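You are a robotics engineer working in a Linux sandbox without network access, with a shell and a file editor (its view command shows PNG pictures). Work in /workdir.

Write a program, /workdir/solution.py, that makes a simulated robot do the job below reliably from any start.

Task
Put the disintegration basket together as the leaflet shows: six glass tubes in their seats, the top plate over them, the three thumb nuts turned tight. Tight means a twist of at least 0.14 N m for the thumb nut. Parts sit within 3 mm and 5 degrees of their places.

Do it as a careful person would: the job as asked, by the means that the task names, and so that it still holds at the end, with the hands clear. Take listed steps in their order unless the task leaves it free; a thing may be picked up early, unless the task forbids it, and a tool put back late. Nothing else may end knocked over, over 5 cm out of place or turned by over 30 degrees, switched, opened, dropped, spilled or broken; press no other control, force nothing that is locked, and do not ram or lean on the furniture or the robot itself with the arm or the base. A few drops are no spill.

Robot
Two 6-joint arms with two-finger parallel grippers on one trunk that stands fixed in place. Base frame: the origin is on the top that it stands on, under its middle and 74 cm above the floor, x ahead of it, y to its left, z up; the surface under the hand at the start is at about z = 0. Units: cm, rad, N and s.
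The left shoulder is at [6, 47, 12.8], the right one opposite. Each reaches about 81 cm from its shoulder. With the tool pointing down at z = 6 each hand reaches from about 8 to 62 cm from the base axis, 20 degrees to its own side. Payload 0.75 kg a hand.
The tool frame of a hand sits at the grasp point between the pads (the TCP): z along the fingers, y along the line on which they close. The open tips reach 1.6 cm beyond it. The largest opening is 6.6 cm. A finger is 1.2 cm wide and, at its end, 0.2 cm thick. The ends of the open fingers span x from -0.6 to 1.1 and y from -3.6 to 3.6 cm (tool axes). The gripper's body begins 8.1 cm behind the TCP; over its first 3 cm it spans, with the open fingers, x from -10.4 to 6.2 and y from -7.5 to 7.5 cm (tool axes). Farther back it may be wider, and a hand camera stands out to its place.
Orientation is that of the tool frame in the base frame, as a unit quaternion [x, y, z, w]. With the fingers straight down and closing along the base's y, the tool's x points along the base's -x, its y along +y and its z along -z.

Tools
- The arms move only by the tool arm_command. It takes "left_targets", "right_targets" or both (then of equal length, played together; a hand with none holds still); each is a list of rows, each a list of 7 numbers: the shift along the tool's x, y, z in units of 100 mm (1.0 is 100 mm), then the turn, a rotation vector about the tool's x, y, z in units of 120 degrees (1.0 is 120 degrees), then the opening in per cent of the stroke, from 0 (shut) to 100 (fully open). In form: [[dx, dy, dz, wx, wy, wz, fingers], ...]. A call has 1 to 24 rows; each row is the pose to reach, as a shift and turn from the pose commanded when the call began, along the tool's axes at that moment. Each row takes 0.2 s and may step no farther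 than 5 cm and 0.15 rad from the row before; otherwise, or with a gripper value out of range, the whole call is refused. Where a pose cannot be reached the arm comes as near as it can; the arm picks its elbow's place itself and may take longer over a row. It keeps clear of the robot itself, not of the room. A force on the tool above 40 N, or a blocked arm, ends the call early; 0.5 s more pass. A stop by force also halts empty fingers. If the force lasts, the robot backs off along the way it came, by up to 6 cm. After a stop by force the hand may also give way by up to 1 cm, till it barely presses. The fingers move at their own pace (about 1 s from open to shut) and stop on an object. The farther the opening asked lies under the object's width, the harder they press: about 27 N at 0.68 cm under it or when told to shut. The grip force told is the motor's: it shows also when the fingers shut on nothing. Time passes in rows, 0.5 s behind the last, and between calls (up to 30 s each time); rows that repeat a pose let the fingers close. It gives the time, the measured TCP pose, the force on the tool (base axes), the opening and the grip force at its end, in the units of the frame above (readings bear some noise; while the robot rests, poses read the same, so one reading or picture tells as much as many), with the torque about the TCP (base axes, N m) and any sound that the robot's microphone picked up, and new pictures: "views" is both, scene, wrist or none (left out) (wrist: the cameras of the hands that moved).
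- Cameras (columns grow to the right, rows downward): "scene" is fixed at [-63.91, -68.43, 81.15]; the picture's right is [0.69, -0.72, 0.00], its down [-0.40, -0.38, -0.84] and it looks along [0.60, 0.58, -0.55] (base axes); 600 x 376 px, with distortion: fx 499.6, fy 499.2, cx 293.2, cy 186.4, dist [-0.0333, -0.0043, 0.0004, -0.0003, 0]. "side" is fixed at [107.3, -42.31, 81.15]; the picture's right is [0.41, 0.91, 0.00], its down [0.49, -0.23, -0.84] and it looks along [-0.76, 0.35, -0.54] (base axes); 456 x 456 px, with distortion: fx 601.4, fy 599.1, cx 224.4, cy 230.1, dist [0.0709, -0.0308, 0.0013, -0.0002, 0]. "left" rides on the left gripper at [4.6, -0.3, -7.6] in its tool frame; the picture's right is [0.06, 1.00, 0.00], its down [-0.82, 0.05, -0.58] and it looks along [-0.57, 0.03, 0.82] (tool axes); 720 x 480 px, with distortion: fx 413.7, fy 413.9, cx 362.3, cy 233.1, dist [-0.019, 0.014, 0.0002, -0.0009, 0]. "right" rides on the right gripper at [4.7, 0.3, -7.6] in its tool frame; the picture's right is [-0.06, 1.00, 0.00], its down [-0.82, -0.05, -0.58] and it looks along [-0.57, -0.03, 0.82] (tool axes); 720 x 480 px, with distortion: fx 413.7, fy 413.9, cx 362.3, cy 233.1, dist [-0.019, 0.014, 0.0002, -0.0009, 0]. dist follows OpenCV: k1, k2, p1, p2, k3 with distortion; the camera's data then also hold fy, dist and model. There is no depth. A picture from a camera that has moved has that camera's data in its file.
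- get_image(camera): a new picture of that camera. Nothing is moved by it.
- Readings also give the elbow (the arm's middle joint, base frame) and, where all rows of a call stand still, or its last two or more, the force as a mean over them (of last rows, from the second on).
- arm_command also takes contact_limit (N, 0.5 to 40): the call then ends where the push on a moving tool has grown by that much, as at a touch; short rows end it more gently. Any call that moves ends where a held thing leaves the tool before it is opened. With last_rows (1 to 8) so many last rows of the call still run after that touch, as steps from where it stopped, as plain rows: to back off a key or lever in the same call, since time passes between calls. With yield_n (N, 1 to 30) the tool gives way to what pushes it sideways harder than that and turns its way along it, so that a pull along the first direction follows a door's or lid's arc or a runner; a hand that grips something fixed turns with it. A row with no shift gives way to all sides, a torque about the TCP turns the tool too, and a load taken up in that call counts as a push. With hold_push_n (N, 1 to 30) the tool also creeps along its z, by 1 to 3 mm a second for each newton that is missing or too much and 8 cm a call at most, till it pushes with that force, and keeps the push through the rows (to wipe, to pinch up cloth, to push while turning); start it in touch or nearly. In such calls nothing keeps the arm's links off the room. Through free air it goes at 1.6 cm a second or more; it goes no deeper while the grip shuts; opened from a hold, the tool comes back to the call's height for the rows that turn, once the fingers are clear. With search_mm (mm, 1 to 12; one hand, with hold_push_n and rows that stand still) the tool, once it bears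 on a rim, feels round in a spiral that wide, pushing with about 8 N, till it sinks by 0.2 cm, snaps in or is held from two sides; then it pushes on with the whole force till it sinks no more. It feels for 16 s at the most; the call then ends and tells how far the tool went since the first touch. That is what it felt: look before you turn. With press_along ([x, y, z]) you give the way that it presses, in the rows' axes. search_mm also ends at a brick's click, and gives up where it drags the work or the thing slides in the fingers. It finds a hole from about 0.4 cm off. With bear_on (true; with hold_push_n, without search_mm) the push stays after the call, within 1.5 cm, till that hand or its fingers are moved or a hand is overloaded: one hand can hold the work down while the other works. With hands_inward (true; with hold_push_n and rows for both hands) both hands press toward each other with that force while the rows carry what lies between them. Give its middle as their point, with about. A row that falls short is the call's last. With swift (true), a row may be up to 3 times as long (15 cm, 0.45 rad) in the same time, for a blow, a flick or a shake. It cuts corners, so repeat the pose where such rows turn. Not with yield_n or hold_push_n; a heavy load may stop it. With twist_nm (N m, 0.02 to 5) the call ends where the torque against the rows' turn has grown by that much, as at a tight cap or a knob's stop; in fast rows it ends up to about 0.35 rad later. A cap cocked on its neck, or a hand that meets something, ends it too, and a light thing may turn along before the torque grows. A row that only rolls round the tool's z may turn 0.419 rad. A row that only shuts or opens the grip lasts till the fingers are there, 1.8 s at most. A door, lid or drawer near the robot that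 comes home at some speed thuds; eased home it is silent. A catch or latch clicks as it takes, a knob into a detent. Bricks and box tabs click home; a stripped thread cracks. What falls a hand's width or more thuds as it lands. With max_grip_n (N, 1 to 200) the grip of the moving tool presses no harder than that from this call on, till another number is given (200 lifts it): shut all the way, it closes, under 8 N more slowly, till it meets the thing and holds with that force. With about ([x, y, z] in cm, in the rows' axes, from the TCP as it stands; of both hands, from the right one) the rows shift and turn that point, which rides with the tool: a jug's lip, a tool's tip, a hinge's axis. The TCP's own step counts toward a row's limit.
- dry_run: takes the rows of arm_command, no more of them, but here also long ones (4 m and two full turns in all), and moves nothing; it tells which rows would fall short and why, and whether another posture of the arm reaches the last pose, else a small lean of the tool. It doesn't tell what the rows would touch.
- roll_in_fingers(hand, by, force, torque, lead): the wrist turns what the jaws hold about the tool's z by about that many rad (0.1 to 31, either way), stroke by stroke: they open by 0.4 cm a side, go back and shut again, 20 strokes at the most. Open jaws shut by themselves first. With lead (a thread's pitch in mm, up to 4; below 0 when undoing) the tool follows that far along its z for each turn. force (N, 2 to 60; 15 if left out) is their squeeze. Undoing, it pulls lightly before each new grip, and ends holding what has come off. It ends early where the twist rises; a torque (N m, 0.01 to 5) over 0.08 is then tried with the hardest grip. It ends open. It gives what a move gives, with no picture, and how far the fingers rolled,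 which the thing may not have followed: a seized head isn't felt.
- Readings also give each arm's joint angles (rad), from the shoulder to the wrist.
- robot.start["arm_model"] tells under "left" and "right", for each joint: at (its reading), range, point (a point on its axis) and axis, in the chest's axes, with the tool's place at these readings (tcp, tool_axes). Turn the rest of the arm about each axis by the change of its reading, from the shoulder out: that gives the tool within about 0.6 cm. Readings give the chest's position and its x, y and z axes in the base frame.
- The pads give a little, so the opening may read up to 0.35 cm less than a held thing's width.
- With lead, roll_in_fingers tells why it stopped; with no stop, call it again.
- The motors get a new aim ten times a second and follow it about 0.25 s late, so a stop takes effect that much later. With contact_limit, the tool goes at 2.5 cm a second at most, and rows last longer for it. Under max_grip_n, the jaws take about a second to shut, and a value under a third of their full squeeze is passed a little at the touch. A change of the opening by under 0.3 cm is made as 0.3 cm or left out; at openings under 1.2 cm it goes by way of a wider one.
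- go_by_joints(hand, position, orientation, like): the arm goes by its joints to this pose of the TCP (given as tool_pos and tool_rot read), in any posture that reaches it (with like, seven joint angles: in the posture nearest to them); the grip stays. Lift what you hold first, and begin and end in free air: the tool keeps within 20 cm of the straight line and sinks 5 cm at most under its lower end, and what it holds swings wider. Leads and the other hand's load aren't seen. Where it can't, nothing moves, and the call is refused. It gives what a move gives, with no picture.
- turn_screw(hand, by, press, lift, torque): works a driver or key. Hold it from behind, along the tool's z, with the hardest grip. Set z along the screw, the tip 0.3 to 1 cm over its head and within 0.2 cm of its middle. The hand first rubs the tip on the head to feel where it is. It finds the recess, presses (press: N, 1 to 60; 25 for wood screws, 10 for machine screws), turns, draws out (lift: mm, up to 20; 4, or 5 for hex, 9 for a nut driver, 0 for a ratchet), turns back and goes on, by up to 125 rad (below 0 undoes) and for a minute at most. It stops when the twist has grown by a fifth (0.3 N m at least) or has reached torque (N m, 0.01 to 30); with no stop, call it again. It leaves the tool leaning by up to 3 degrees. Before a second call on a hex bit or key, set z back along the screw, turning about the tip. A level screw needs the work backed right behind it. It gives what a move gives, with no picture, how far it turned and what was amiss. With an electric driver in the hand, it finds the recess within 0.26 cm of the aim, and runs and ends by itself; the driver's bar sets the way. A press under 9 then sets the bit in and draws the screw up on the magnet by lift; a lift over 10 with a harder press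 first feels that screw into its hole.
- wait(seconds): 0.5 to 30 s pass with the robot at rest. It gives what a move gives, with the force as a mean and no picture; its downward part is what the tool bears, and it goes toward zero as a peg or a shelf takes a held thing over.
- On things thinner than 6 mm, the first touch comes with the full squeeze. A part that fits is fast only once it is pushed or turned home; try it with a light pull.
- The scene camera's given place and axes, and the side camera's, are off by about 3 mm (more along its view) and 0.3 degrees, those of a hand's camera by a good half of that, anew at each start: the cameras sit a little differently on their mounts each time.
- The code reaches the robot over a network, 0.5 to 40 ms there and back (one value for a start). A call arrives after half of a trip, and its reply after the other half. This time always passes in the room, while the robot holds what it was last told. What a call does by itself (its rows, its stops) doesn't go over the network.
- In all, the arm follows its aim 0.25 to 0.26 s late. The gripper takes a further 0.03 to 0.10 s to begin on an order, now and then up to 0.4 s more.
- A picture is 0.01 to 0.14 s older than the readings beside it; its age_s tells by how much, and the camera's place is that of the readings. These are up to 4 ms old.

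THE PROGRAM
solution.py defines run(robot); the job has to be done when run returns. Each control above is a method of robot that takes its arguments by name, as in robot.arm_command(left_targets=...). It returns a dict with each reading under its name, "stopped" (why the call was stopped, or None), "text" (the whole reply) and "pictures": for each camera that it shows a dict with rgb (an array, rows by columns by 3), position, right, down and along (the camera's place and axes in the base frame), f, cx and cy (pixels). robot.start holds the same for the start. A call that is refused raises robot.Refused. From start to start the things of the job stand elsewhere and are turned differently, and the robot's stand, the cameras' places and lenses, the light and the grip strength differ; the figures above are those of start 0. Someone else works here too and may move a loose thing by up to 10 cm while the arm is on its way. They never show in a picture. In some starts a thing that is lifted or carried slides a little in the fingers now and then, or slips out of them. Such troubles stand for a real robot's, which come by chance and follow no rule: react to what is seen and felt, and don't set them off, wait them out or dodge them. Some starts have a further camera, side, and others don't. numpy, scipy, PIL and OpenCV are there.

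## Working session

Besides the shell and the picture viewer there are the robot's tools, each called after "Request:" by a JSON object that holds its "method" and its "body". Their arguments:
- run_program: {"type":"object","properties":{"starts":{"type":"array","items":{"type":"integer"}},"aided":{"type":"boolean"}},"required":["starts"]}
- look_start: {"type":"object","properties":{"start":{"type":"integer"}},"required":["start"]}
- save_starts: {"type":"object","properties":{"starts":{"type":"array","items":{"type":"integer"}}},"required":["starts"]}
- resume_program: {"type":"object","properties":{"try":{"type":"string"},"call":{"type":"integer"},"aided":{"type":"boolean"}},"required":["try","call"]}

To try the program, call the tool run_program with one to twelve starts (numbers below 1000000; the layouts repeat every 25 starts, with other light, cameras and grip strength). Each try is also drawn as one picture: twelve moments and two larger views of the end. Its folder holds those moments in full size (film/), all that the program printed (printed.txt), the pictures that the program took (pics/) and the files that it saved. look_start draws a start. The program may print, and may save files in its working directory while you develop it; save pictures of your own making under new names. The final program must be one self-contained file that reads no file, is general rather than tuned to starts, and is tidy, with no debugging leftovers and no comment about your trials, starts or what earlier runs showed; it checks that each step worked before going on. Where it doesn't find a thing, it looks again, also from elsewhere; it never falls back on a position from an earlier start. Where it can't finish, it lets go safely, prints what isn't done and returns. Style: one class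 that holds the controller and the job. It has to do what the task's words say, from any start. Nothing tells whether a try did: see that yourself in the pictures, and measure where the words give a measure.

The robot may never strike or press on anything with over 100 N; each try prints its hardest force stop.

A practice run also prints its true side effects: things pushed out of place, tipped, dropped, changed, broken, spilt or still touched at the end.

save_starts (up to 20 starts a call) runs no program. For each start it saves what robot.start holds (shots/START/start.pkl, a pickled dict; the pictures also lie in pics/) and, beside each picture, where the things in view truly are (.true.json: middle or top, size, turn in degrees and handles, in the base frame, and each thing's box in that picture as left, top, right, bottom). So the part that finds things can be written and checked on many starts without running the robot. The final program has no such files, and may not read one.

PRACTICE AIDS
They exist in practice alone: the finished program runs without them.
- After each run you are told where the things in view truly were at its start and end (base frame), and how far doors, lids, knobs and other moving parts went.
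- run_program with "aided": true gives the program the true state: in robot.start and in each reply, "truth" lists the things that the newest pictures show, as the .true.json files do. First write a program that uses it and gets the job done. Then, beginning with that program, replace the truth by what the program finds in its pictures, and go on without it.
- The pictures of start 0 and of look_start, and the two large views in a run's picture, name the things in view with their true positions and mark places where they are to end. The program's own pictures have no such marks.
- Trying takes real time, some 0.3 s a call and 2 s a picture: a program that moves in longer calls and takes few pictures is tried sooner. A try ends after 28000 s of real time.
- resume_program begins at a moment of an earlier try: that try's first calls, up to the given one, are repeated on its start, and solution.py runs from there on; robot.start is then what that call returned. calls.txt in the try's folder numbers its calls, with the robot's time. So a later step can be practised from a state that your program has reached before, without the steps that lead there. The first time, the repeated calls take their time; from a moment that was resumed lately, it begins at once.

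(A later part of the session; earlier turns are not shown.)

```bash
cd /workdir; cat src/p8*.py
```

```text
    # ----------------------------------------------------------------------------- the steps

    def reach_excess(self, spot):
        """How far the spot lies outside the zone in which both arms work with ease."""
        return max(13.5 - spot[0], *(norm((spot - self.shoulder(hand))[:2]) - 50 for hand in HANDS))

    def centre_basket(self):
        """Bring the basket to where both arms reach all of it."""
        basket = self.basket
        here, solids, goals = basket.pose[:3, 3], self.things(basket), []
        spots = [np.array([x, y, here[2]]) for x in np.arange(15, 25) for y in np.arange(-4, 4.1, 0.5)]
        for spot in sorted(spots, key=lambda p: max(self.reach_excess(p), 0) + 0.1 * norm(p - here) + 0.15 * abs(p[0] - 18)):
            way = [shifted(basket.pose, share * (spot - here)) for share in np.linspace(0, 1, 9)]
            rooms = [distances(apply(T, PART_SKIN['basket']), solids).min() for T in way]
            if rooms[-1] > 1.2 and min(rooms) >= min(rooms[0] - 0.1, 0.6):
                goals.append(way[-1])
        self.shift_basket(goals[:8])

    def insert_tube(self, tube, grip):
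        """Take a standing tube to a free seat."""
        hand, basket = grip.hand, self.basket
        self.park(other_hand(hand))
        self.take(tube, grip)
        closing = heading(tube.held[1, :3])
        places = [Record(seat=k, offset=flat_pose(*polar(a, SEAT_RING, SEAT_FLOOR), a - closing + half + aside),
                         cost=-0.3 * norm((seat_pose(basket, k)[:3, 3] - self.shoulder(hand))[:2]))
                  for k, a in enumerate(SEAT_ANGLES) if k not in basket.filled
                  for half in (0, np.pi) for aside in (0, 0.1, -0.1, 0.2, -0.2)]
        place = self.mate(hand, places, 9.4, FRAME_TOP - SEAT_FLOOR, 0)
        self.forget(tube)
        basket.filled.add(place.seat)
        view = self.look(hand)
        self.relocate(basket, view)
        seen = {seat: tube_in_seat(view, basket, seat) for seat in basket.filled}
        if not seen[place.seat] or False in seen.values():
            raise Trouble('a tube does not stand in its seat')

    def stand_tube(self, tube):
        """Look closely at a lying tube and stand it on the table."""
        middle = apply(tube.pose, TUBE_L / 2 * Z)
        hand = self.nearer_hand(middle)
        self.park(other_hand(hand))
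        side = np.sign(self.shoulder(hand)[1])
        views = [view for swing, pitch in ((0, 0.1), (0.6, -0.45)) if (view := self.observe(hand, middle, 20, swing * side, pitch))]
        if views:
            self.relocate(tube, views[0])
            tube.pose = fit_model(views, tube.pose, tube_edges, (9, 6, 4, 3), (0.15, 0.15, 0.001, 1, 1, 1)).pose
        self.turn_upright(hand, tube)
        if abs(tube.pose[2, 2]) > 0.9:
            tube.pose = pose(None, self.surface(apply(tube.pose, TUBE_L / 2 * Z)))

    def standing_grips(self, tube):
        return self.grips_from_above(self.nearer_hand(tube.pose[:3, 3]), tube.pose @ pose(None, TUBE_L * Z), 1.5, (3.9, 3.3))

    def next_tube(self):
        tubes = self.loose('tube')
        lying = [tube for tube in tubes if tube.pose[2, 2] < 0.9]
        on_frame = [tube for tube in lying if distances(tube_axis(tube.pose), part_solids(self.basket)).min() < TUBE_R + 0.3]
        standing = [(grip, tube) for tube in tubes if tube.pose[2, 2] >= 0.9 for grip in self.standing_grips(tube)[:1]]
        if on_frame:
            self.stand_tube(on_frame[0])
        elif self.reach_excess(self.basket.pose[:3, 3]) > 1.5:
            self.centre_basket()
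        elif standing:
            grip, tube = min(standing, key=lambda pair: pair[0].cost)
            self.insert_tube(tube, grip)
        elif lying:
            self.stand_tube(lying[self.random.integers(len(lying))])
        else:
            raise Trouble('a tube was not found')

    def put_plate_on(self):
        if not self.loose('plate'):
            raise Trouble('the top plate was not found')
        plate = self.loose('plate')[0]
        hand = self.nearer_hand(plate.pose[:3, 3])
        self.park(other_hand(hand))
        grips = self.grips_from_above(hand, plate.pose @ pose(None, STEM_TOP * Z), 2.2, [3.2])
        self.take(plate, self.best(grips))
        self.mate(hand, [Record(offset=flat_pose(0, 0, SHOULDER, a), cost=0) for a in POST_ANGLES - np.pi / 2], 2.3, POST_TOP - SHOULDER, 0)
        self.forget(plate)
        self.basket.capped = True
        self.relocate(self.basket, self.look(hand))

    def next_nut(self):
        """Look closely at a nut; put it on a stud if it is upright, or else give it a quarter turn."""
        if not self.loose('nut'):
            if not self.doubtful:
                raise Trouble('a nut was not found')
            self.parts.append(self.doubtful.pop(0))
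        nut = max(self.loose('nut'), key=lambda nut: nut.merit)
        spot = self.surface(apply(nut.pose, 0.8 * Z))
        hand = self.nearer_hand(spot)
        self.park(other_hand(hand))
        side, views, fit = -np.sign(self.shoulder(hand)[1]), [], None
        for swing, pitch in ((0, 0), (1.3, 0), (-0.6, -0.4)):
            if view := self.observe(hand, spot + 0.6 * Z, 16, swing * side, pitch, 0.35):
                views.append(view)
                fit = fit_nut(views, spot, nut.expected)
                if fit and fit.pose[2, 2] > 0.9 and fit.score > 0.88:
                    break
        if fit is None:
            self.blanks.append(spot)
            return self.forget(nut)
        sunk = spot[2] - apply(fit.pose, PART_SKIN['nut'])[:, 2].min()
        nut.pose, nut.merit = shifted(fit.pose, max(sunk, 0) * Z), 9
        if nut.pose[2, 2] > 0.9:
            return self.put_nut_on(hand, nut)
        self.turn_upright(hand, nut)
        nut.expected = nut.pose[:3, 2]

    def put_nut_on(self, hand, nut):
        basket = self.basket
        grips = self.grips_from_above(hand, nut.pose @ pose(None, NUT_H * Z), 0.9, (3.4, 2.8), 0.2)
        self.take(nut, self.best(grips))
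        facing = heading(-nut.held[0, :3])
        place = self.mate(hand, [
            Record(stud=k, offset=flat_pose(*polar(a, POST_RING, TUBE_TOP), a + np.pi + aside - facing), cost=abs(aside))
            for k, a in enumerate(POST_ANGLES) if k not in basket.nuts for aside in (0, 0.5, -0.5)], 1.7, POST_TOP - TUBE_TOP, 0.45)
        self.forget(nut)
        basket.nuts.add(place.stud)
        view = self.look(hand)
        self.relocate(basket, view)
        if not nut_on_stud(view, basket, place.stud):
            raise Trouble('a nut does not sit on its stud')

    def fork_plan(self, stud, place):
        """The roomiest way to work on this nut with the basket standing at place, or None.

        One hand turns the nut. The basket would spin along, so the other hand makes a fork round a second stud.
        """
        basket, plans = Record(pose=place), []
        nut = stud_pose(basket, stud)[:3, 3]
        solids = [TABLE] + self.things(self.basket)
        for hand in HANDS:
            helper, arm = other_hand(hand), self.arms[hand]
            rolls = [self.solve(hand, over_nut(basket, stud, roll)) for roll in np.linspace(-SWING, SWING, 5)]
            above = self.solve(hand, shifted(over_nut(basket, stud), 3.5 * Z))
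            if any(q is None for q in rolls + [above]) or abs(rolls[0][5] - rolls[-1][5]) > np.pi:
                continue
            waiting = arm_solids(arm.chain, rolls[-1] + arm.offsets, NUT_OPENING)
            for second, tilt, aside in itertools.product({0, 1, 2} - {stud}, (1.12, 1.0), np.linspace(-0.36, 0.36, 7)):
                post = stud_pose(basket, second)[:3, 3]
                way = heading(nut - post) + aside
                fork = pose(downward(way, -tilt), post + polar(way, 0.4, 0.95)) @ pose(None, (-PAD_X, 0, -1.15))
                path = [self.solve(helper, fork @ pose(None, -back * Z)) for back in (0, 2.2, 4.4)]
                if any(q is None for q in path) or (room := self.room(helper, path, hand_points(3.4), solids + waiting)) < 0.3:
                    continue
                forking = arm_solids(self.arms[helper].chain, path[0] + self.arms[helper].offsets, 2.2)
                room = min(room, self.room(hand, rolls, hand_points(NUT_OPENING), solids + forking), 10 * min(q[4] - 0.35 for q in path))
                plans.append(Record(hand=hand, above=above, place=place, second=second, fork=fork, path=path, room=room,
                                    merit=min(room, 2.0) - abs(aside)))
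        return max((plan for plan in plans if plan.room > 0), key=lambda plan: plan.merit, default=None)

    def see_nut(self, hand, stud):
        """Measure the nut under the fingers, and the basket's turn about it; gives the nut's height over the plate."""
        basket, view = self.basket, self.look(hand)
        seated = stud_pose(basket, stud)
        fit = locate(view, [shifted(seated, height * Z) for height in (0.05, 0.4)], nut_edges,
                     square_grid(1.5, 0.05), (0.01, 0.01, 0.001, 0.3, 0.3, 0.3))
        if fit.score < 0.7:
            raise Trouble('a nut is not seen on its stud')
        poses = [flat_pose(*fit.pose[:2, 3], seated[2, 3], yaw) @ shifted(basket.pose, -seated[:3, 3])
                 for yaw in np.radians(np.arange(-30, 31, 2))]
        basket.pose = max(poses, key=lambda T: slide_model([view], T, lambda eye: green_rings(eye, basket), square_grid(0.16, 0.08)).max())
        return (fit.pose - seated)[2, 3]

    def turn_for_fork(self, stud):
        """Turn the basket to the middle of a range in which both hands have room for this nut."""
        basket, yaws = self.basket, np.radians(np.arange(-180, 180, 10))
        plans = [self.fork_plan(stud, basket.pose @ flat_pose(0, 0, 0, yaw)) for yaw in yaws]
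        if not any(plans) or self.reach_excess(basket.pose[:3, 3]) > 2.5:
            return self.centre_basket()
        merits = np.array([plan.merit if plan else -2 for plan in plans])
        merits = 2 * merits + np.roll(merits, 1) + np.roll(merits, -1) - 0.6 * np.abs(yaws)
        self.shift_basket([plans[k].place for k in np.argsort(-merits) if plans[k]])

    def make_fork(self, stud, plan):
        """Put the helping fingers round the second stud, higher if they push the basket along; gives their posture."""
        basket, helper, fork = self.basket, other_hand(plan.hand), plan.fork
        for _ in range(3):
            before = stud_pose(basket, plan.second)
            self.settle(helper, fork @ pose(None, -3.3 * Z), 0.2, (0, 0, TIP))
            self.settle(helper, fork, 0.2, (0, 0, TIP))
            self.see_nut(plan.hand, stud)
            pushed = (stud_pose(basket, plan.second) - before)[:3, 3]
            if norm(pushed) < 0.45:
                self.grip(helper, 2 * (NUT_R if plan.second in basket.nuts else STUD_R) + 0.25)
                return self.line(helper, fork)[-1]
            fork = shifted(fork, pushed + 0.25 * Z)
        raise Trouble('the helping fingers do not get round the stud')

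    def tighten(self, stud):
        """Screw a nut down and twist it tight, while the other hand keeps the basket from spinning."""
        basket = self.basket
        for room in (1.3, 0.8, 0.3):
            plan = self.fork_plan(stud, basket.pose)
            if plan and plan.room > room:
                break
            self.turn_for_fork(stud)
        else:
            raise Trouble('there is no room for both hands')
        hand, helper = plan.hand, other_hand(plan.hand)
        self.park(helper)
        self.travel(hand, plan.above, NUT_OPENING)
        for lift in (1.8, 0):
            self.see_nut(hand, stud)
            self.settle(hand, shifted(over_nut(basket, stud), lift * Z), 0.12, (0, 0, TIP), 0.12)
        self.travel(helper, plan.path[-1], 3.4)
        self.screw(hand, stud, plan.second, self.make_fork(stud, plan))
        basket.tight.add(stud)
        for arm in (helper, hand):
            self.let_go(arm, 1.0, 4.5)
            self.park(arm)
        self.find_basket()

    def stroke(self, hand, angle, twist):
        """Grip the nut, turn it and let it go; gives 'stopped' if the twist grew by so much, or else 'slipped', 'hard' or 'easy'."""
        arm = self.arms[hand]
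        try:
            self.roll(hand, angle, 0, 0.27, 2, twist_nm=twist)
        except Trouble as stop:
            self.grip(hand, NUT_OPENING)
            if 'torque' not in str(stop) and 'left the tool' not in str(stop):
                raise
            return 'stopped' if 'torque' in str(stop) else 'slipped'
        felt = 'slipped' if abs(arm.opening - GRIPPED['nut']) > 0.25 else 'hard' if arm.twist > 0.125 else 'easy'
        self.roll(hand, -angle, NUT_OPENING)
        return felt

    def screw(self, hand, stud, second, fork):
        """Turn the nut until it is down and has stopped the hand by its twist, twice if the fingers keep their hold.

        The fingers draw the basket along, so they keep their place till the nut has to be in the middle of the pads.
        """
        basket, arm = self.basket, self.arms[hand]
        height = self.see_nut(hand, stud)
        start, post, hard, stops = over_nut(basket, stud), stud_pose(basket, second), 0, 0
        for _ in range(30):
            if stops == 2 or hard > 10 or norm((stud_pose(basket, second) - post)[:2, 3]) > 1.3:
                break
            self.steady(other_hand(hand), fork)
            nut = apply(inv(start), stud_pose(basket, stud)[:3, 3])[:2]
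            on_pads = np.clip(nut, (0.15 if hard else -0.25, -0.25), (0.4, 0.25))
            self.settle(hand, start @ flat_pose(*(nut - on_pads), 0), 0.12, (0, 0, TIP), 0.12)
            self.send(hand, [self.resting_aim(hand, arm.q)])
            angle = 0.9 if hard or height < 0.13 else 2 * SWING
            for _ in range(3):
                felt = self.stroke(hand, angle, np.clip(0.23 - 0.015 * hard, 0.17, 0.2))
                if felt != 'easy':
                    break
            if stops and felt == 'slipped':
                break
            height = self.see_nut(hand, stud)
            hard, stops = hard + (felt != 'easy'), stops + (felt == 'stopped' and height < 0.25)
        if not stops:
            raise Trouble('a nut does not come tight')

    def next_step(self):
        basket = self.basket
        if len(basket.filled) < 6:
            self.next_tube()
        elif not basket.capped:
            self.put_plate_on()
        elif basket.nuts - basket.tight:
            self.tighten(min(basket.nuts - basket.tight))
        elif len(basket.nuts) < 3:
            self.next_nut()

    def recover(self):
        """Put down what the hands hold, and take them out of the way."""
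        for hand, arm in self.arms.items():
            if arm.load and abs(arm.opening - arm.load.width) < 0.25:
                with suppress(Trouble):
                    self.move(hand, shifted(self.tool(hand), 1.5 * Z))
                with suppress(Trouble):
                    self.set_down(hand)
            if arm.load and abs(arm.opening - arm.load.width) < 0.25:
                height = apply(self.tool(hand) @ arm.load.held, PART_SKIN[arm.load.kind])[:, 2].min()
                with suppress(Trouble):
                    self.move(hand, shifted(self.tool(hand), -height * Z), 0.5, contact_limit=10)
            with suppress(Trouble):
                if arm.load or self.room(hand, [arm.q], self.skin(hand), self.obstacles(hand)) < 0.5:
                    self.let_go(hand)
        for hand in HANDS:
            with suppress(Trouble):
                self.park(hand)

    def left_to_do(self):
        """How many of each kind of step are still open."""
        basket = self.basket or Record(filled=(), capped=False, nuts=(), tight=())
        return {'tubes to seat': 6 - len(basket.filled), 'top plate to put on': 1 - basket.capped,
                'nuts to put on': 3 - len(basket.nuts), 'nuts to tighten': 3 - len(basket.tight)}

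    def assemble(self):
        """Work step by step, and look over the table anew after each setback."""
        fewest, surveyed = sum(self.left_to_do().values()), False
        for _ in range(80):
            try:
                if self.basket is None:
                    self.calibrate()
                if not surveyed:
                    self.survey()
                    surveyed = True
                self.next_step()
            except (Trouble, ValueError) as trouble:
                print('Looking again:', trouble)
                self.setbacks, surveyed = self.setbacks + 1, False
                self.recover()
            if (still := sum(self.left_to_do().values())) < fewest:
                fewest, self.setbacks = still, 0
            if (surveyed and not still) or self.setbacks > 9:
                break
        undone = [f'{count} {what}' for what, count in self.left_to_do().items() if count]
        print('Not done: ' + ', '.join(undone) if undone else 'The basket is put together.')


def run(robot):
    BasketJob(robot).assemble()
```

```bash
cd /workdir; cat src/p5*.py
```

```text
# ------------------------------------------------------------------------------------ the job

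CLEAR_Z = 9.3
UNEXPLORED = [block(pose(), (-12, -44, 0), (38, 44, 10))]
SURVEY = ((20, 3, 0), (26, 13, 0), (29, 25, 0), (27, 38, 0), (18, 24, 1.4), (15, 33, 0), (2, 32, 0), (0, 21, 0), (12, 14, 0))
SLACK = {'tube': (0.02, 0.02, 0.001, 0.3, 0.3, 0.1), 'nut': (0.01, 0.01, 0.001, 0.3, 0.3, 0.03),
         'plate': (0.05, 0.05, 0.2, 1, 1, 0.3), 'basket': (0.003, 0.003, 0.2, 1, 1, 0.2)}


def other_hand(hand):
    return HANDS[1 - HANDS.index(hand)]


class Trouble(Exception):
    """A step did not work and has to be tried afresh."""


class BasketJob:
    """The controller of both arms, and the job."""

    def __init__(self, robot):
        self.robot = robot
        start = robot.start
        self.arms = {}
        for hand in HANDS:
            chain = make_chain(start['arm_model'][hand], np.array(start['chest position']))
            seen = make_view(start['pictures'][hand] if hand in start['pictures']
                             else robot.get_image(camera=hand)['pictures'][hand])
            self.arms[hand] = Record(
                chain=chain, q=chain.at.copy(), bias=np.zeros(6), fingers=STROKE, load=None, in_step=False,
                given_mount=inv(chain.tool) @ seen.pose, offsets=np.zeros(6), mount_error=np.zeros(6), tip_seen=None)
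        self.note(start)
        for arm in self.arms.values():
            arm.aim = arm.q - SAG * gravity_load(arm.chain, arm.q)
        self.random = np.random.default_rng(0)
        self.basket, self.surveys, self.setbacks = None, 0, 0
        self.parts, self.boards, self.doubtful, self.blanks = [], [], [], []
        self.leaflet = leaflet_solids(flat_pose(30, 0, 0), 64)
        self.unexplored = UNEXPLORED

    # ------------------------------------------------------------------------------ the arms

    def note(self, reply):
        """Take the readings of a reply."""
        for hand, arm in self.arms.items():
            q = np.array(reply[hand + '_joint angles'])[JOINTS]
            T, axes, points = forward(arm.chain, q)
            J = jacobian(T, axes, points)[3:]
            arm.q = q + J.T @ np.linalg.solve(J @ J.T + 100 * np.eye(3), reply[hand + '_tool_pos'] - T[:3, 3])
            arm.opening = reply[hand + '_opening']
            arm.force = np.array(reply[hand + '_contact_force'])
            arm.twist = -T[:3, 2] @ reply[hand + '_ft_torque']
        return reply

    def tool(self, hand, q=None):
        """The calibrated pose of the tool."""
        arm = self.arms[hand]
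        return forward(arm.chain, (arm.q if q is None else q) + arm.offsets)[0]

    def mount(self, hand):
        """The calibrated pose of the hand's camera in the tool frame."""
        arm = self.arms[hand]
        return arm.given_mount @ nudge(arm.mount_error)

    def shoulder(self, hand):
        return self.arms[hand].chain.points[1]

    def outward(self, hand, point):
        """The heading from the arm's shoulder to the point."""
        return heading(np.asarray(point)[:2] - self.shoulder(hand)[:2])

    def nearer_hand(self, point):
        return min(HANDS, key=lambda hand: norm((point - self.shoulder(hand))[:2]))

    def solve(self, hand, T, seed=None, spare=0.1):
        """Joint readings at which the tool has the pose T, with spare angle to limits and stretched joints, or None."""
        arm = self.arms[hand]
        q = posture(arm.chain, T) if seed is None else inverse(arm.chain, T, seed + arm.offsets)
        if q is None:
            return None
        q = q - arm.offsets
        low = np.maximum(arm.chain.limits[:, 0], (-9, -9, 0.2, -2.3, 0.2, -9))
        high = np.minimum(arm.chain.limits[:, 1], (9, 9, 9, 2.3, 9, 9))
        return q if (q > low + spare).all() and (q < high - spare).all() else None

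    def line(self, hand, goal, step=1.0, start=None):
        """Joint readings along the straight way to goal, or None where the arm cannot follow it."""
        q = self.arms[hand].q if start is None else start
        begin = self.tool(hand, q)
        way = difference(goal, begin)
        count = int(max(norm(way[3:]) / step, norm(way[:3]) / 0.1)) + 1
        path = []
        for k in range(1, count + 1):
            ahead = self.solve(hand, blend(begin, goal, k / count), q, 0.0)
            if ahead is None or np.abs(ahead - q).max() > 0.6:
                return None
            path.append(q := ahead)
        return path

    def sweep(self, hand, start, goal, step=3.0):
        """Joint readings along the straight way in joint space."""
        coarse = [self.tool(hand, start + s * (goal - start)) for s in np.linspace(0, 1, 7)]
        ways = np.array([difference(b, a) for a, b in zip(coarse, coarse[1:])])
        count = int(6 * max(norm(ways[:, 3:], axis=1).max() / step, norm(ways[:, :3], axis=1).max() / 0.125)) + 1
        return [start + (goal - start) * k / count for k in range(1, count + 1)]

    def resting_aim(self, hand, q):
        """The motors' aim that holds the arm at q with no friction at work."""
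        arm = self.arms[hand]
        return q + arm.bias - SAG * gravity_load(arm.chain, q)

    def follow(self, hand, path, learn=True, **options):
        """Drive through a list of joint readings, leading each joint by its sag and friction."""
        arm = self.arms[hand]
        aims, q, aim = [], arm.q, arm.aim
        sense = np.zeros(6)
        for ahead in path:
            moving = np.abs(ahead - q) > 0.0007
            sense = np.where(moving, np.sign(ahead - q), sense)
            aim = np.where(sense != 0, self.resting_aim(hand, ahead) + sense * DEAD_BAND, aim)
            aims.append(aim)
            q = np.where(moving, ahead, q)
        self.send(hand, aims + [aim], **options)
        if learn:
            arm.bias = np.clip(arm.bias + np.where(sense != 0, 0.6 * np.clip(path[-1] - arm.q, -0.03, 0.03), 0), -0.05, 0.05)

    def send(self, hand, aims, **options):
        """Send motor aims as rows of arm_command."""
        arm = self.arms[hand]
        begin = last = forward(arm.chain, arm.aim)[0]
        steps = []
        for aim in aims:
            goal = forward(arm.chain, aim)[0]
            way = difference(goal, last)
            count = int(max(norm(way[3:]) / 4.8, norm(way[:3]) / 0.145)) + 1
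            steps += [blend(last, goal, k / count) for k in range(1, count + 1)]
            last = goal
        arm.aim = aims[-1]
        for first in range(0, len(steps), 24):
            moves = [inv(begin) @ T for T in steps[first:first + 24]]
            self.command(hand, [(M, arm.fingers) for M in moves], **options)
            begin = begin @ moves[-1]

    def command(self, hand, moves, **options):
        """One call of arm_command; each move is a pose in the tool frame and an opening."""
        arm = self.arms[hand]
        rows = [[*map(float, np.r_[M[:3, 3] / 10, turn_vector(M[:3, :3]) / np.radians(120), 100 * width / STROKE])]
                for M, width in moves]
        try:
            reply = self.note(self.robot.arm_command(**{hand + '_targets': rows}, **options))
        except self.robot.Refused as refusal:
            reply = {'stopped': str(refusal)}
        if reply['stopped'] or 'out of reach' in reply['text']:
            arm.aim, arm.in_step = arm.q.copy(), False
        if reply['stopped']:
            raise Trouble(reply['stopped'])

    def jump(self, hand, q):
        """Go by joints to these readings; this also makes the motors' aim known exactly."""
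        arm = self.arms[hand]
        aim = q - SAG * gravity_load(arm.chain, q) + np.sign(q - arm.q) * DEAD_BAND
        T = forward(arm.chain, aim)[0]
        try:
            reply = self.note(self.robot.go_by_joints(
                hand=hand, position=T[:3, 3].tolist(), orientation=Rotation.from_matrix(T[:3, :3]).as_quat().tolist(),
                like=np.insert(aim, 2, 0.0).tolist()))
        except self.robot.Refused:
            return
        arm.in_step = not reply['stopped']
        arm.aim, arm.bias = aim if arm.in_step else arm.q.copy(), np.zeros(6)

    def move(self, hand, goal, step=1.0, **options):
        """Move the tool straight to a pose."""
        path = self.line(hand, goal, step)
        if path is None:
            raise Trouble('a pose is out of reach')
        self.follow(hand, path, **options)

    def settle(self, hand, goal, within=0.05, point=(0, 0, 0), height=0.15, tries=7):
        """Move to a pose and correct until the given point of the tool lies close to its place."""
        for _ in range(tries):
            now = self.tool(hand)
            miss = apply(goal, point) - apply(now, point)
            if norm(miss[:2]) < within and abs(miss[2]) < height and norm(difference(goal, now)[:3]) < 0.015:
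                break
            self.move(hand, goal)
            within *= 1.1

    def steady(self, hand, q):
        """Work against the slow creep of an arm that is to stay in the posture q."""
        arm = self.arms[hand]
        if norm(difference(self.tool(hand, q), self.tool(hand))[3:]) > 0.12:
            self.send(hand, [arm.aim + 0.7 * (q - arm.q)])

    def joint_steps(self, hand, goal, point):
        """The steps of waist, shoulder, wrist and roll that bring a point of the tool, and its heading, to those of goal.

        Also gives how far the step of each joint takes the point.
        """
        arm = self.arms[hand]
        T, axes, points = forward(arm.chain, arm.q + arm.offsets)
        J = jacobian(T @ pose(None, point), axes, points)[2:] * (1, 1, 0, 0, 1, 1)
        steps = np.linalg.lstsq(J, difference(goal @ pose(None, point), T @ pose(None, point))[2:])[0]
        return steps, (J[1:] * steps).T

    def stir(self, hand, point):
        """Take a point of the tool round a small circle, keeping up its push."""
        aim, T = self.arms[hand].aim, self.tool(hand)
        circle = [polar(angle, 0.35 * min(1, angle / 4)) for angle in 0.8 * np.arange(1, 15)]
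        self.send(hand, [aim + self.joint_steps(hand, shifted(T, off), point)[0] for off in circle] + [aim] * 2)

    def sink(self, hand, goal, point, depth):
        """Lower a point of the tool through its place in goal and on by depth; gives how far below that place it got.

        The point is lined up first. Then the shoulder alone moves, since each joint that moves adds scatter.
        A part that comes down on a rim is stirred till it drops in.
        """
        arm = self.arms[hand]
        eased, stirs = False, 0
        for attempt in range(8):
            steps, ways = self.joint_steps(hand, goal, point)
            if norm(ways[0] + ways[4]) > 0.04 + 0.02 * eased + 0.008 * attempt or abs(steps[5] - steps[0]) > 0.008:
                self.follow(hand, [arm.q + steps * (1, 0, 0, 0, 1, 1)])
                eased = False
            elif eased:
                break
            else:
                self.send(hand, [np.where(SHOULDER_JOINT, arm.aim, self.resting_aim(hand, arm.q))] * 2)
                eased = True
        level, angle = apply(goal, point)[2], arm.q[1] + steps[1]
        for down in np.arange(0.3, depth + 0.5, 0.25):
            lower = np.where(SHOULDER_JOINT, angle - down * steps[1] / ways[1, 2], arm.q)
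            self.send(hand, [np.where(SHOULDER_JOINT, self.resting_aim(hand, lower) + DEAD_BAND, arm.aim)] * 2)
            sunk = level - apply(self.tool(hand), point)[2]
            while sunk < min(down - 0.45, 0.43) and (stirs := stirs + 1) <= 3:
                self.stir(hand, point)
                sunk = level - apply(self.tool(hand), point)[2]
            if sunk > depth - 0.1 or down - sunk > 0.45:
                break
        return sunk

    def grip(self, hand, width, **options):
        """Set the fingers to a width, with the arm at ease so that it does not creep; gives the opening reached."""
        arm = self.arms[hand]
        self.send(hand, [self.resting_aim(hand, arm.q)])
        arm.fingers = float(np.clip(width, 0, STROKE))
        self.command(hand, [(np.eye(4), arm.fingers)] * 3, **options)
        return arm.opening

    def roll(self, hand, angle, width, pace=0.41, rest=0, **options):
        """Set the fingers to a width, then turn the tool about its own z by the last joint alone."""
        arm = self.arms[hand]
        turns = np.linspace(0, angle, int(np.ceil(abs(angle) / pace)) + 1)
        seed = arm.aim + np.eye(6)[5] * angle * (arm.chain.axes[5] @ arm.chain.tool[:3, 2])
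        arm.aim = inverse(arm.chain, forward(arm.chain, arm.aim)[0] @ flat_pose(0, 0, 0, angle), seed)
        arm.fingers = width
        self.command(hand, [(flat_pose(0, 0, 0, part), width) for part in [*turns] + [angle] * rest], **options)

    # ------------------------------------------------------------------------- keeping clear

    def fixtures(self, margin=1.0):
        """What stands on the table other than the parts, with the margin that the robot keeps round the arms' bases."""
        bases = [flat_pose(*self.shoulder(hand)[:2], 0) for hand in HANDS]
        sizes = ((11 + margin, 0, 5), (10 + margin, 0, 9), (7.5, 0, 16))
        return MAST + self.leaflet + [cylinder(base, *size) for base in bases for size in sizes]

    def things(self, skip=None):
        """The solids of all that stands on the table, but for the part skip and what the hands hold."""
        left_out = [skip] + [arm.load for arm in self.arms.values()]
        parts = [part for part in self.parts if not any(part is other for other in left_out)]
        return self.fixtures() + self.boards + [solid for part in parts for solid in part_solids(part)]

    def obstacles(self, hand, skip=None):
        """The solids that this hand has to keep clear of."""
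        other = self.arms[other_hand(hand)]
        return [TABLE] + self.unexplored + self.things(skip) + arm_solids(other.chain, other.q + other.offsets, other.opening)

    def skin(self, hand, opening=None):
        """The points of the hand and of its load, in tool axes, with the room that each needs."""
        arm = self.arms[hand]
        points = hand_points(max(arm.opening, arm.fingers) if opening is None else opening)
        if arm.load is None:
            return points
        carried = apply(arm.load.held, PART_SKIN[arm.load.kind])
        return np.vstack([points, np.c_[carried, np.full(len(carried), 0.4)]])

    def room(self, hand, postures, skin, solids):
        """The least spare room that hand and forearm have in these postures."""
        arm = self.arms[hand]
        points, needs = [], []
        for q in postures:
            T, _, joints = forward(arm.chain, q + arm.offsets)
            points += [apply(T, skin[:, :3]), np.linspace(joints[2], joints[4], 8)]
            needs += [skin[:, 3], np.full(8, 5.0)]
        return (distances(np.vstack(points), solids) - np.concatenate(needs)).min()

    def route(self, hand, goal):
        """A clear way to the posture goal as a list of joint readings, or None.

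        It leads over the tops of all parts where it can, since one may have been moved since it was seen.
        """
        start = self.arms[hand].q
        skin, solids = self.skin(hand), self.obstacles(hand)
        ends = [min(0.5, self.room(hand, [q], skin, solids) - 0.1) for q in (start, goal)]
        far = norm(difference(self.tool(hand, goal), self.tool(hand)) * (6, 6, 6, 1, 1, 0)) > 4
        first, last = (far * max(0, CLEAR_Z + 0.7 - apply(self.tool(hand, q), skin[:, :3])[:, 2].min()) for q in (start, goal))

        def raised(q, height):
            T = self.tool(hand, q)
            inward = polar(self.outward(hand, T[:3, 3]), -1.0)
            tries = (self.solve(hand, shifted(T, height * (Z + back * inward)), q) for back in (0, 0.4, 0.8))
            return next((found for found in tries if found is not None), None) if height else q

        def exits(q):
            T = self.tool(hand, q)
            inward = polar(self.outward(hand, T[:3, 3]), -1.0)
            ways = itertools.product((-T[:3, 2], unit(Z + inward), unit(Z + 3 * inward), Z), (6, 11))
            return [found for way, length in ways if (found := self.solve(hand, shifted(T, length * way), q)) is not None]

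        def clear(a, b):
            need = min([0.5] + ends[:1] * (a is start) + ends[1:] * (b is goal))
            return self.room(hand, self.sweep(hand, a, b, 1.5), skin, solids) >= need

        def detours():
            for more in (0, 3, 7, 12):
                yield [raised(start, first + more), raised(goal, last + more)]
            for height in (0, 4, 8):
                yield from ([raised(start, height)], [raised(goal, height)], [raised(start, height), raised(goal, height)])
            home = self.home(hand)
            yield from ([raised(start, a), home, raised(goal, b)] for a in (first + 2, 0) for b in (last + 2, 0))
            for a, b in itertools.product([q for q in exits(start) if clear(start, q)], [q for q in exits(goal) if clear(q, goal)][:3]):
                yield from ([a, b], [a, home, b])
            for aside in np.random.default_rng(self.setbacks).normal(0, (0.3, 0.2, 0.2, 0.4, 0.2, 0.8), (30, 6)):
                middle = (start + goal + home) / 3 + aside
                yield [raised(start, 5), self.solve(hand, self.tool(hand, middle), middle), raised(goal, 5)]

        for vias in detours():
            stops = [start, *(via for via in vias if via is not start and via is not goal), goal]
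            legs = list(zip(stops, stops[1:]))
            if all(via is not None for via in vias) and all(clear(a, b) for a, b in legs):
                return [q for a, b in legs for q in self.sweep(hand, a, b) + [b]][:-1]
        return None

    def travel(self, hand, goal, opening=None):
        """Go to a posture round all that is known to stand in the way."""
        arm = self.arms[hand]
        if opening is not None:
            arm.fingers = opening
        path = None if goal is None else self.route(hand, goal)
        if path is None:
            raise Trouble('there is no clear way for the arm')
        self.follow(hand, path)
        if not arm.in_step and self.room(hand, [goal], self.skin(hand), self.obstacles(hand)) > 1.0:
            self.jump(hand, goal)

    def home(self, hand):
        """The posture in which the arm waits, high over its own side."""
        shoulder = self.shoulder(hand)
        way = -np.sign(shoulder[1]) * 0.75
        return self.solve(hand, pose(downward(way), (*(shoulder + polar(way, 19))[:2], 27)))

    def park(self, hand):
        if np.abs(self.arms[hand].q - self.home(hand)).max() > 0.15:
            self.travel(hand, self.home(hand))

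    def effort(self, hand, q):
        """How far the posture is from the present one and from easy ones."""
        return (0.3 * norm(q - self.arms[hand].q) + 0.3 * abs(q[3]) + 0.15 * abs(q[5])
                + 3 * max(0.6 - q[2], 0) + 3 * max(0.7 - q[4], 0))
```

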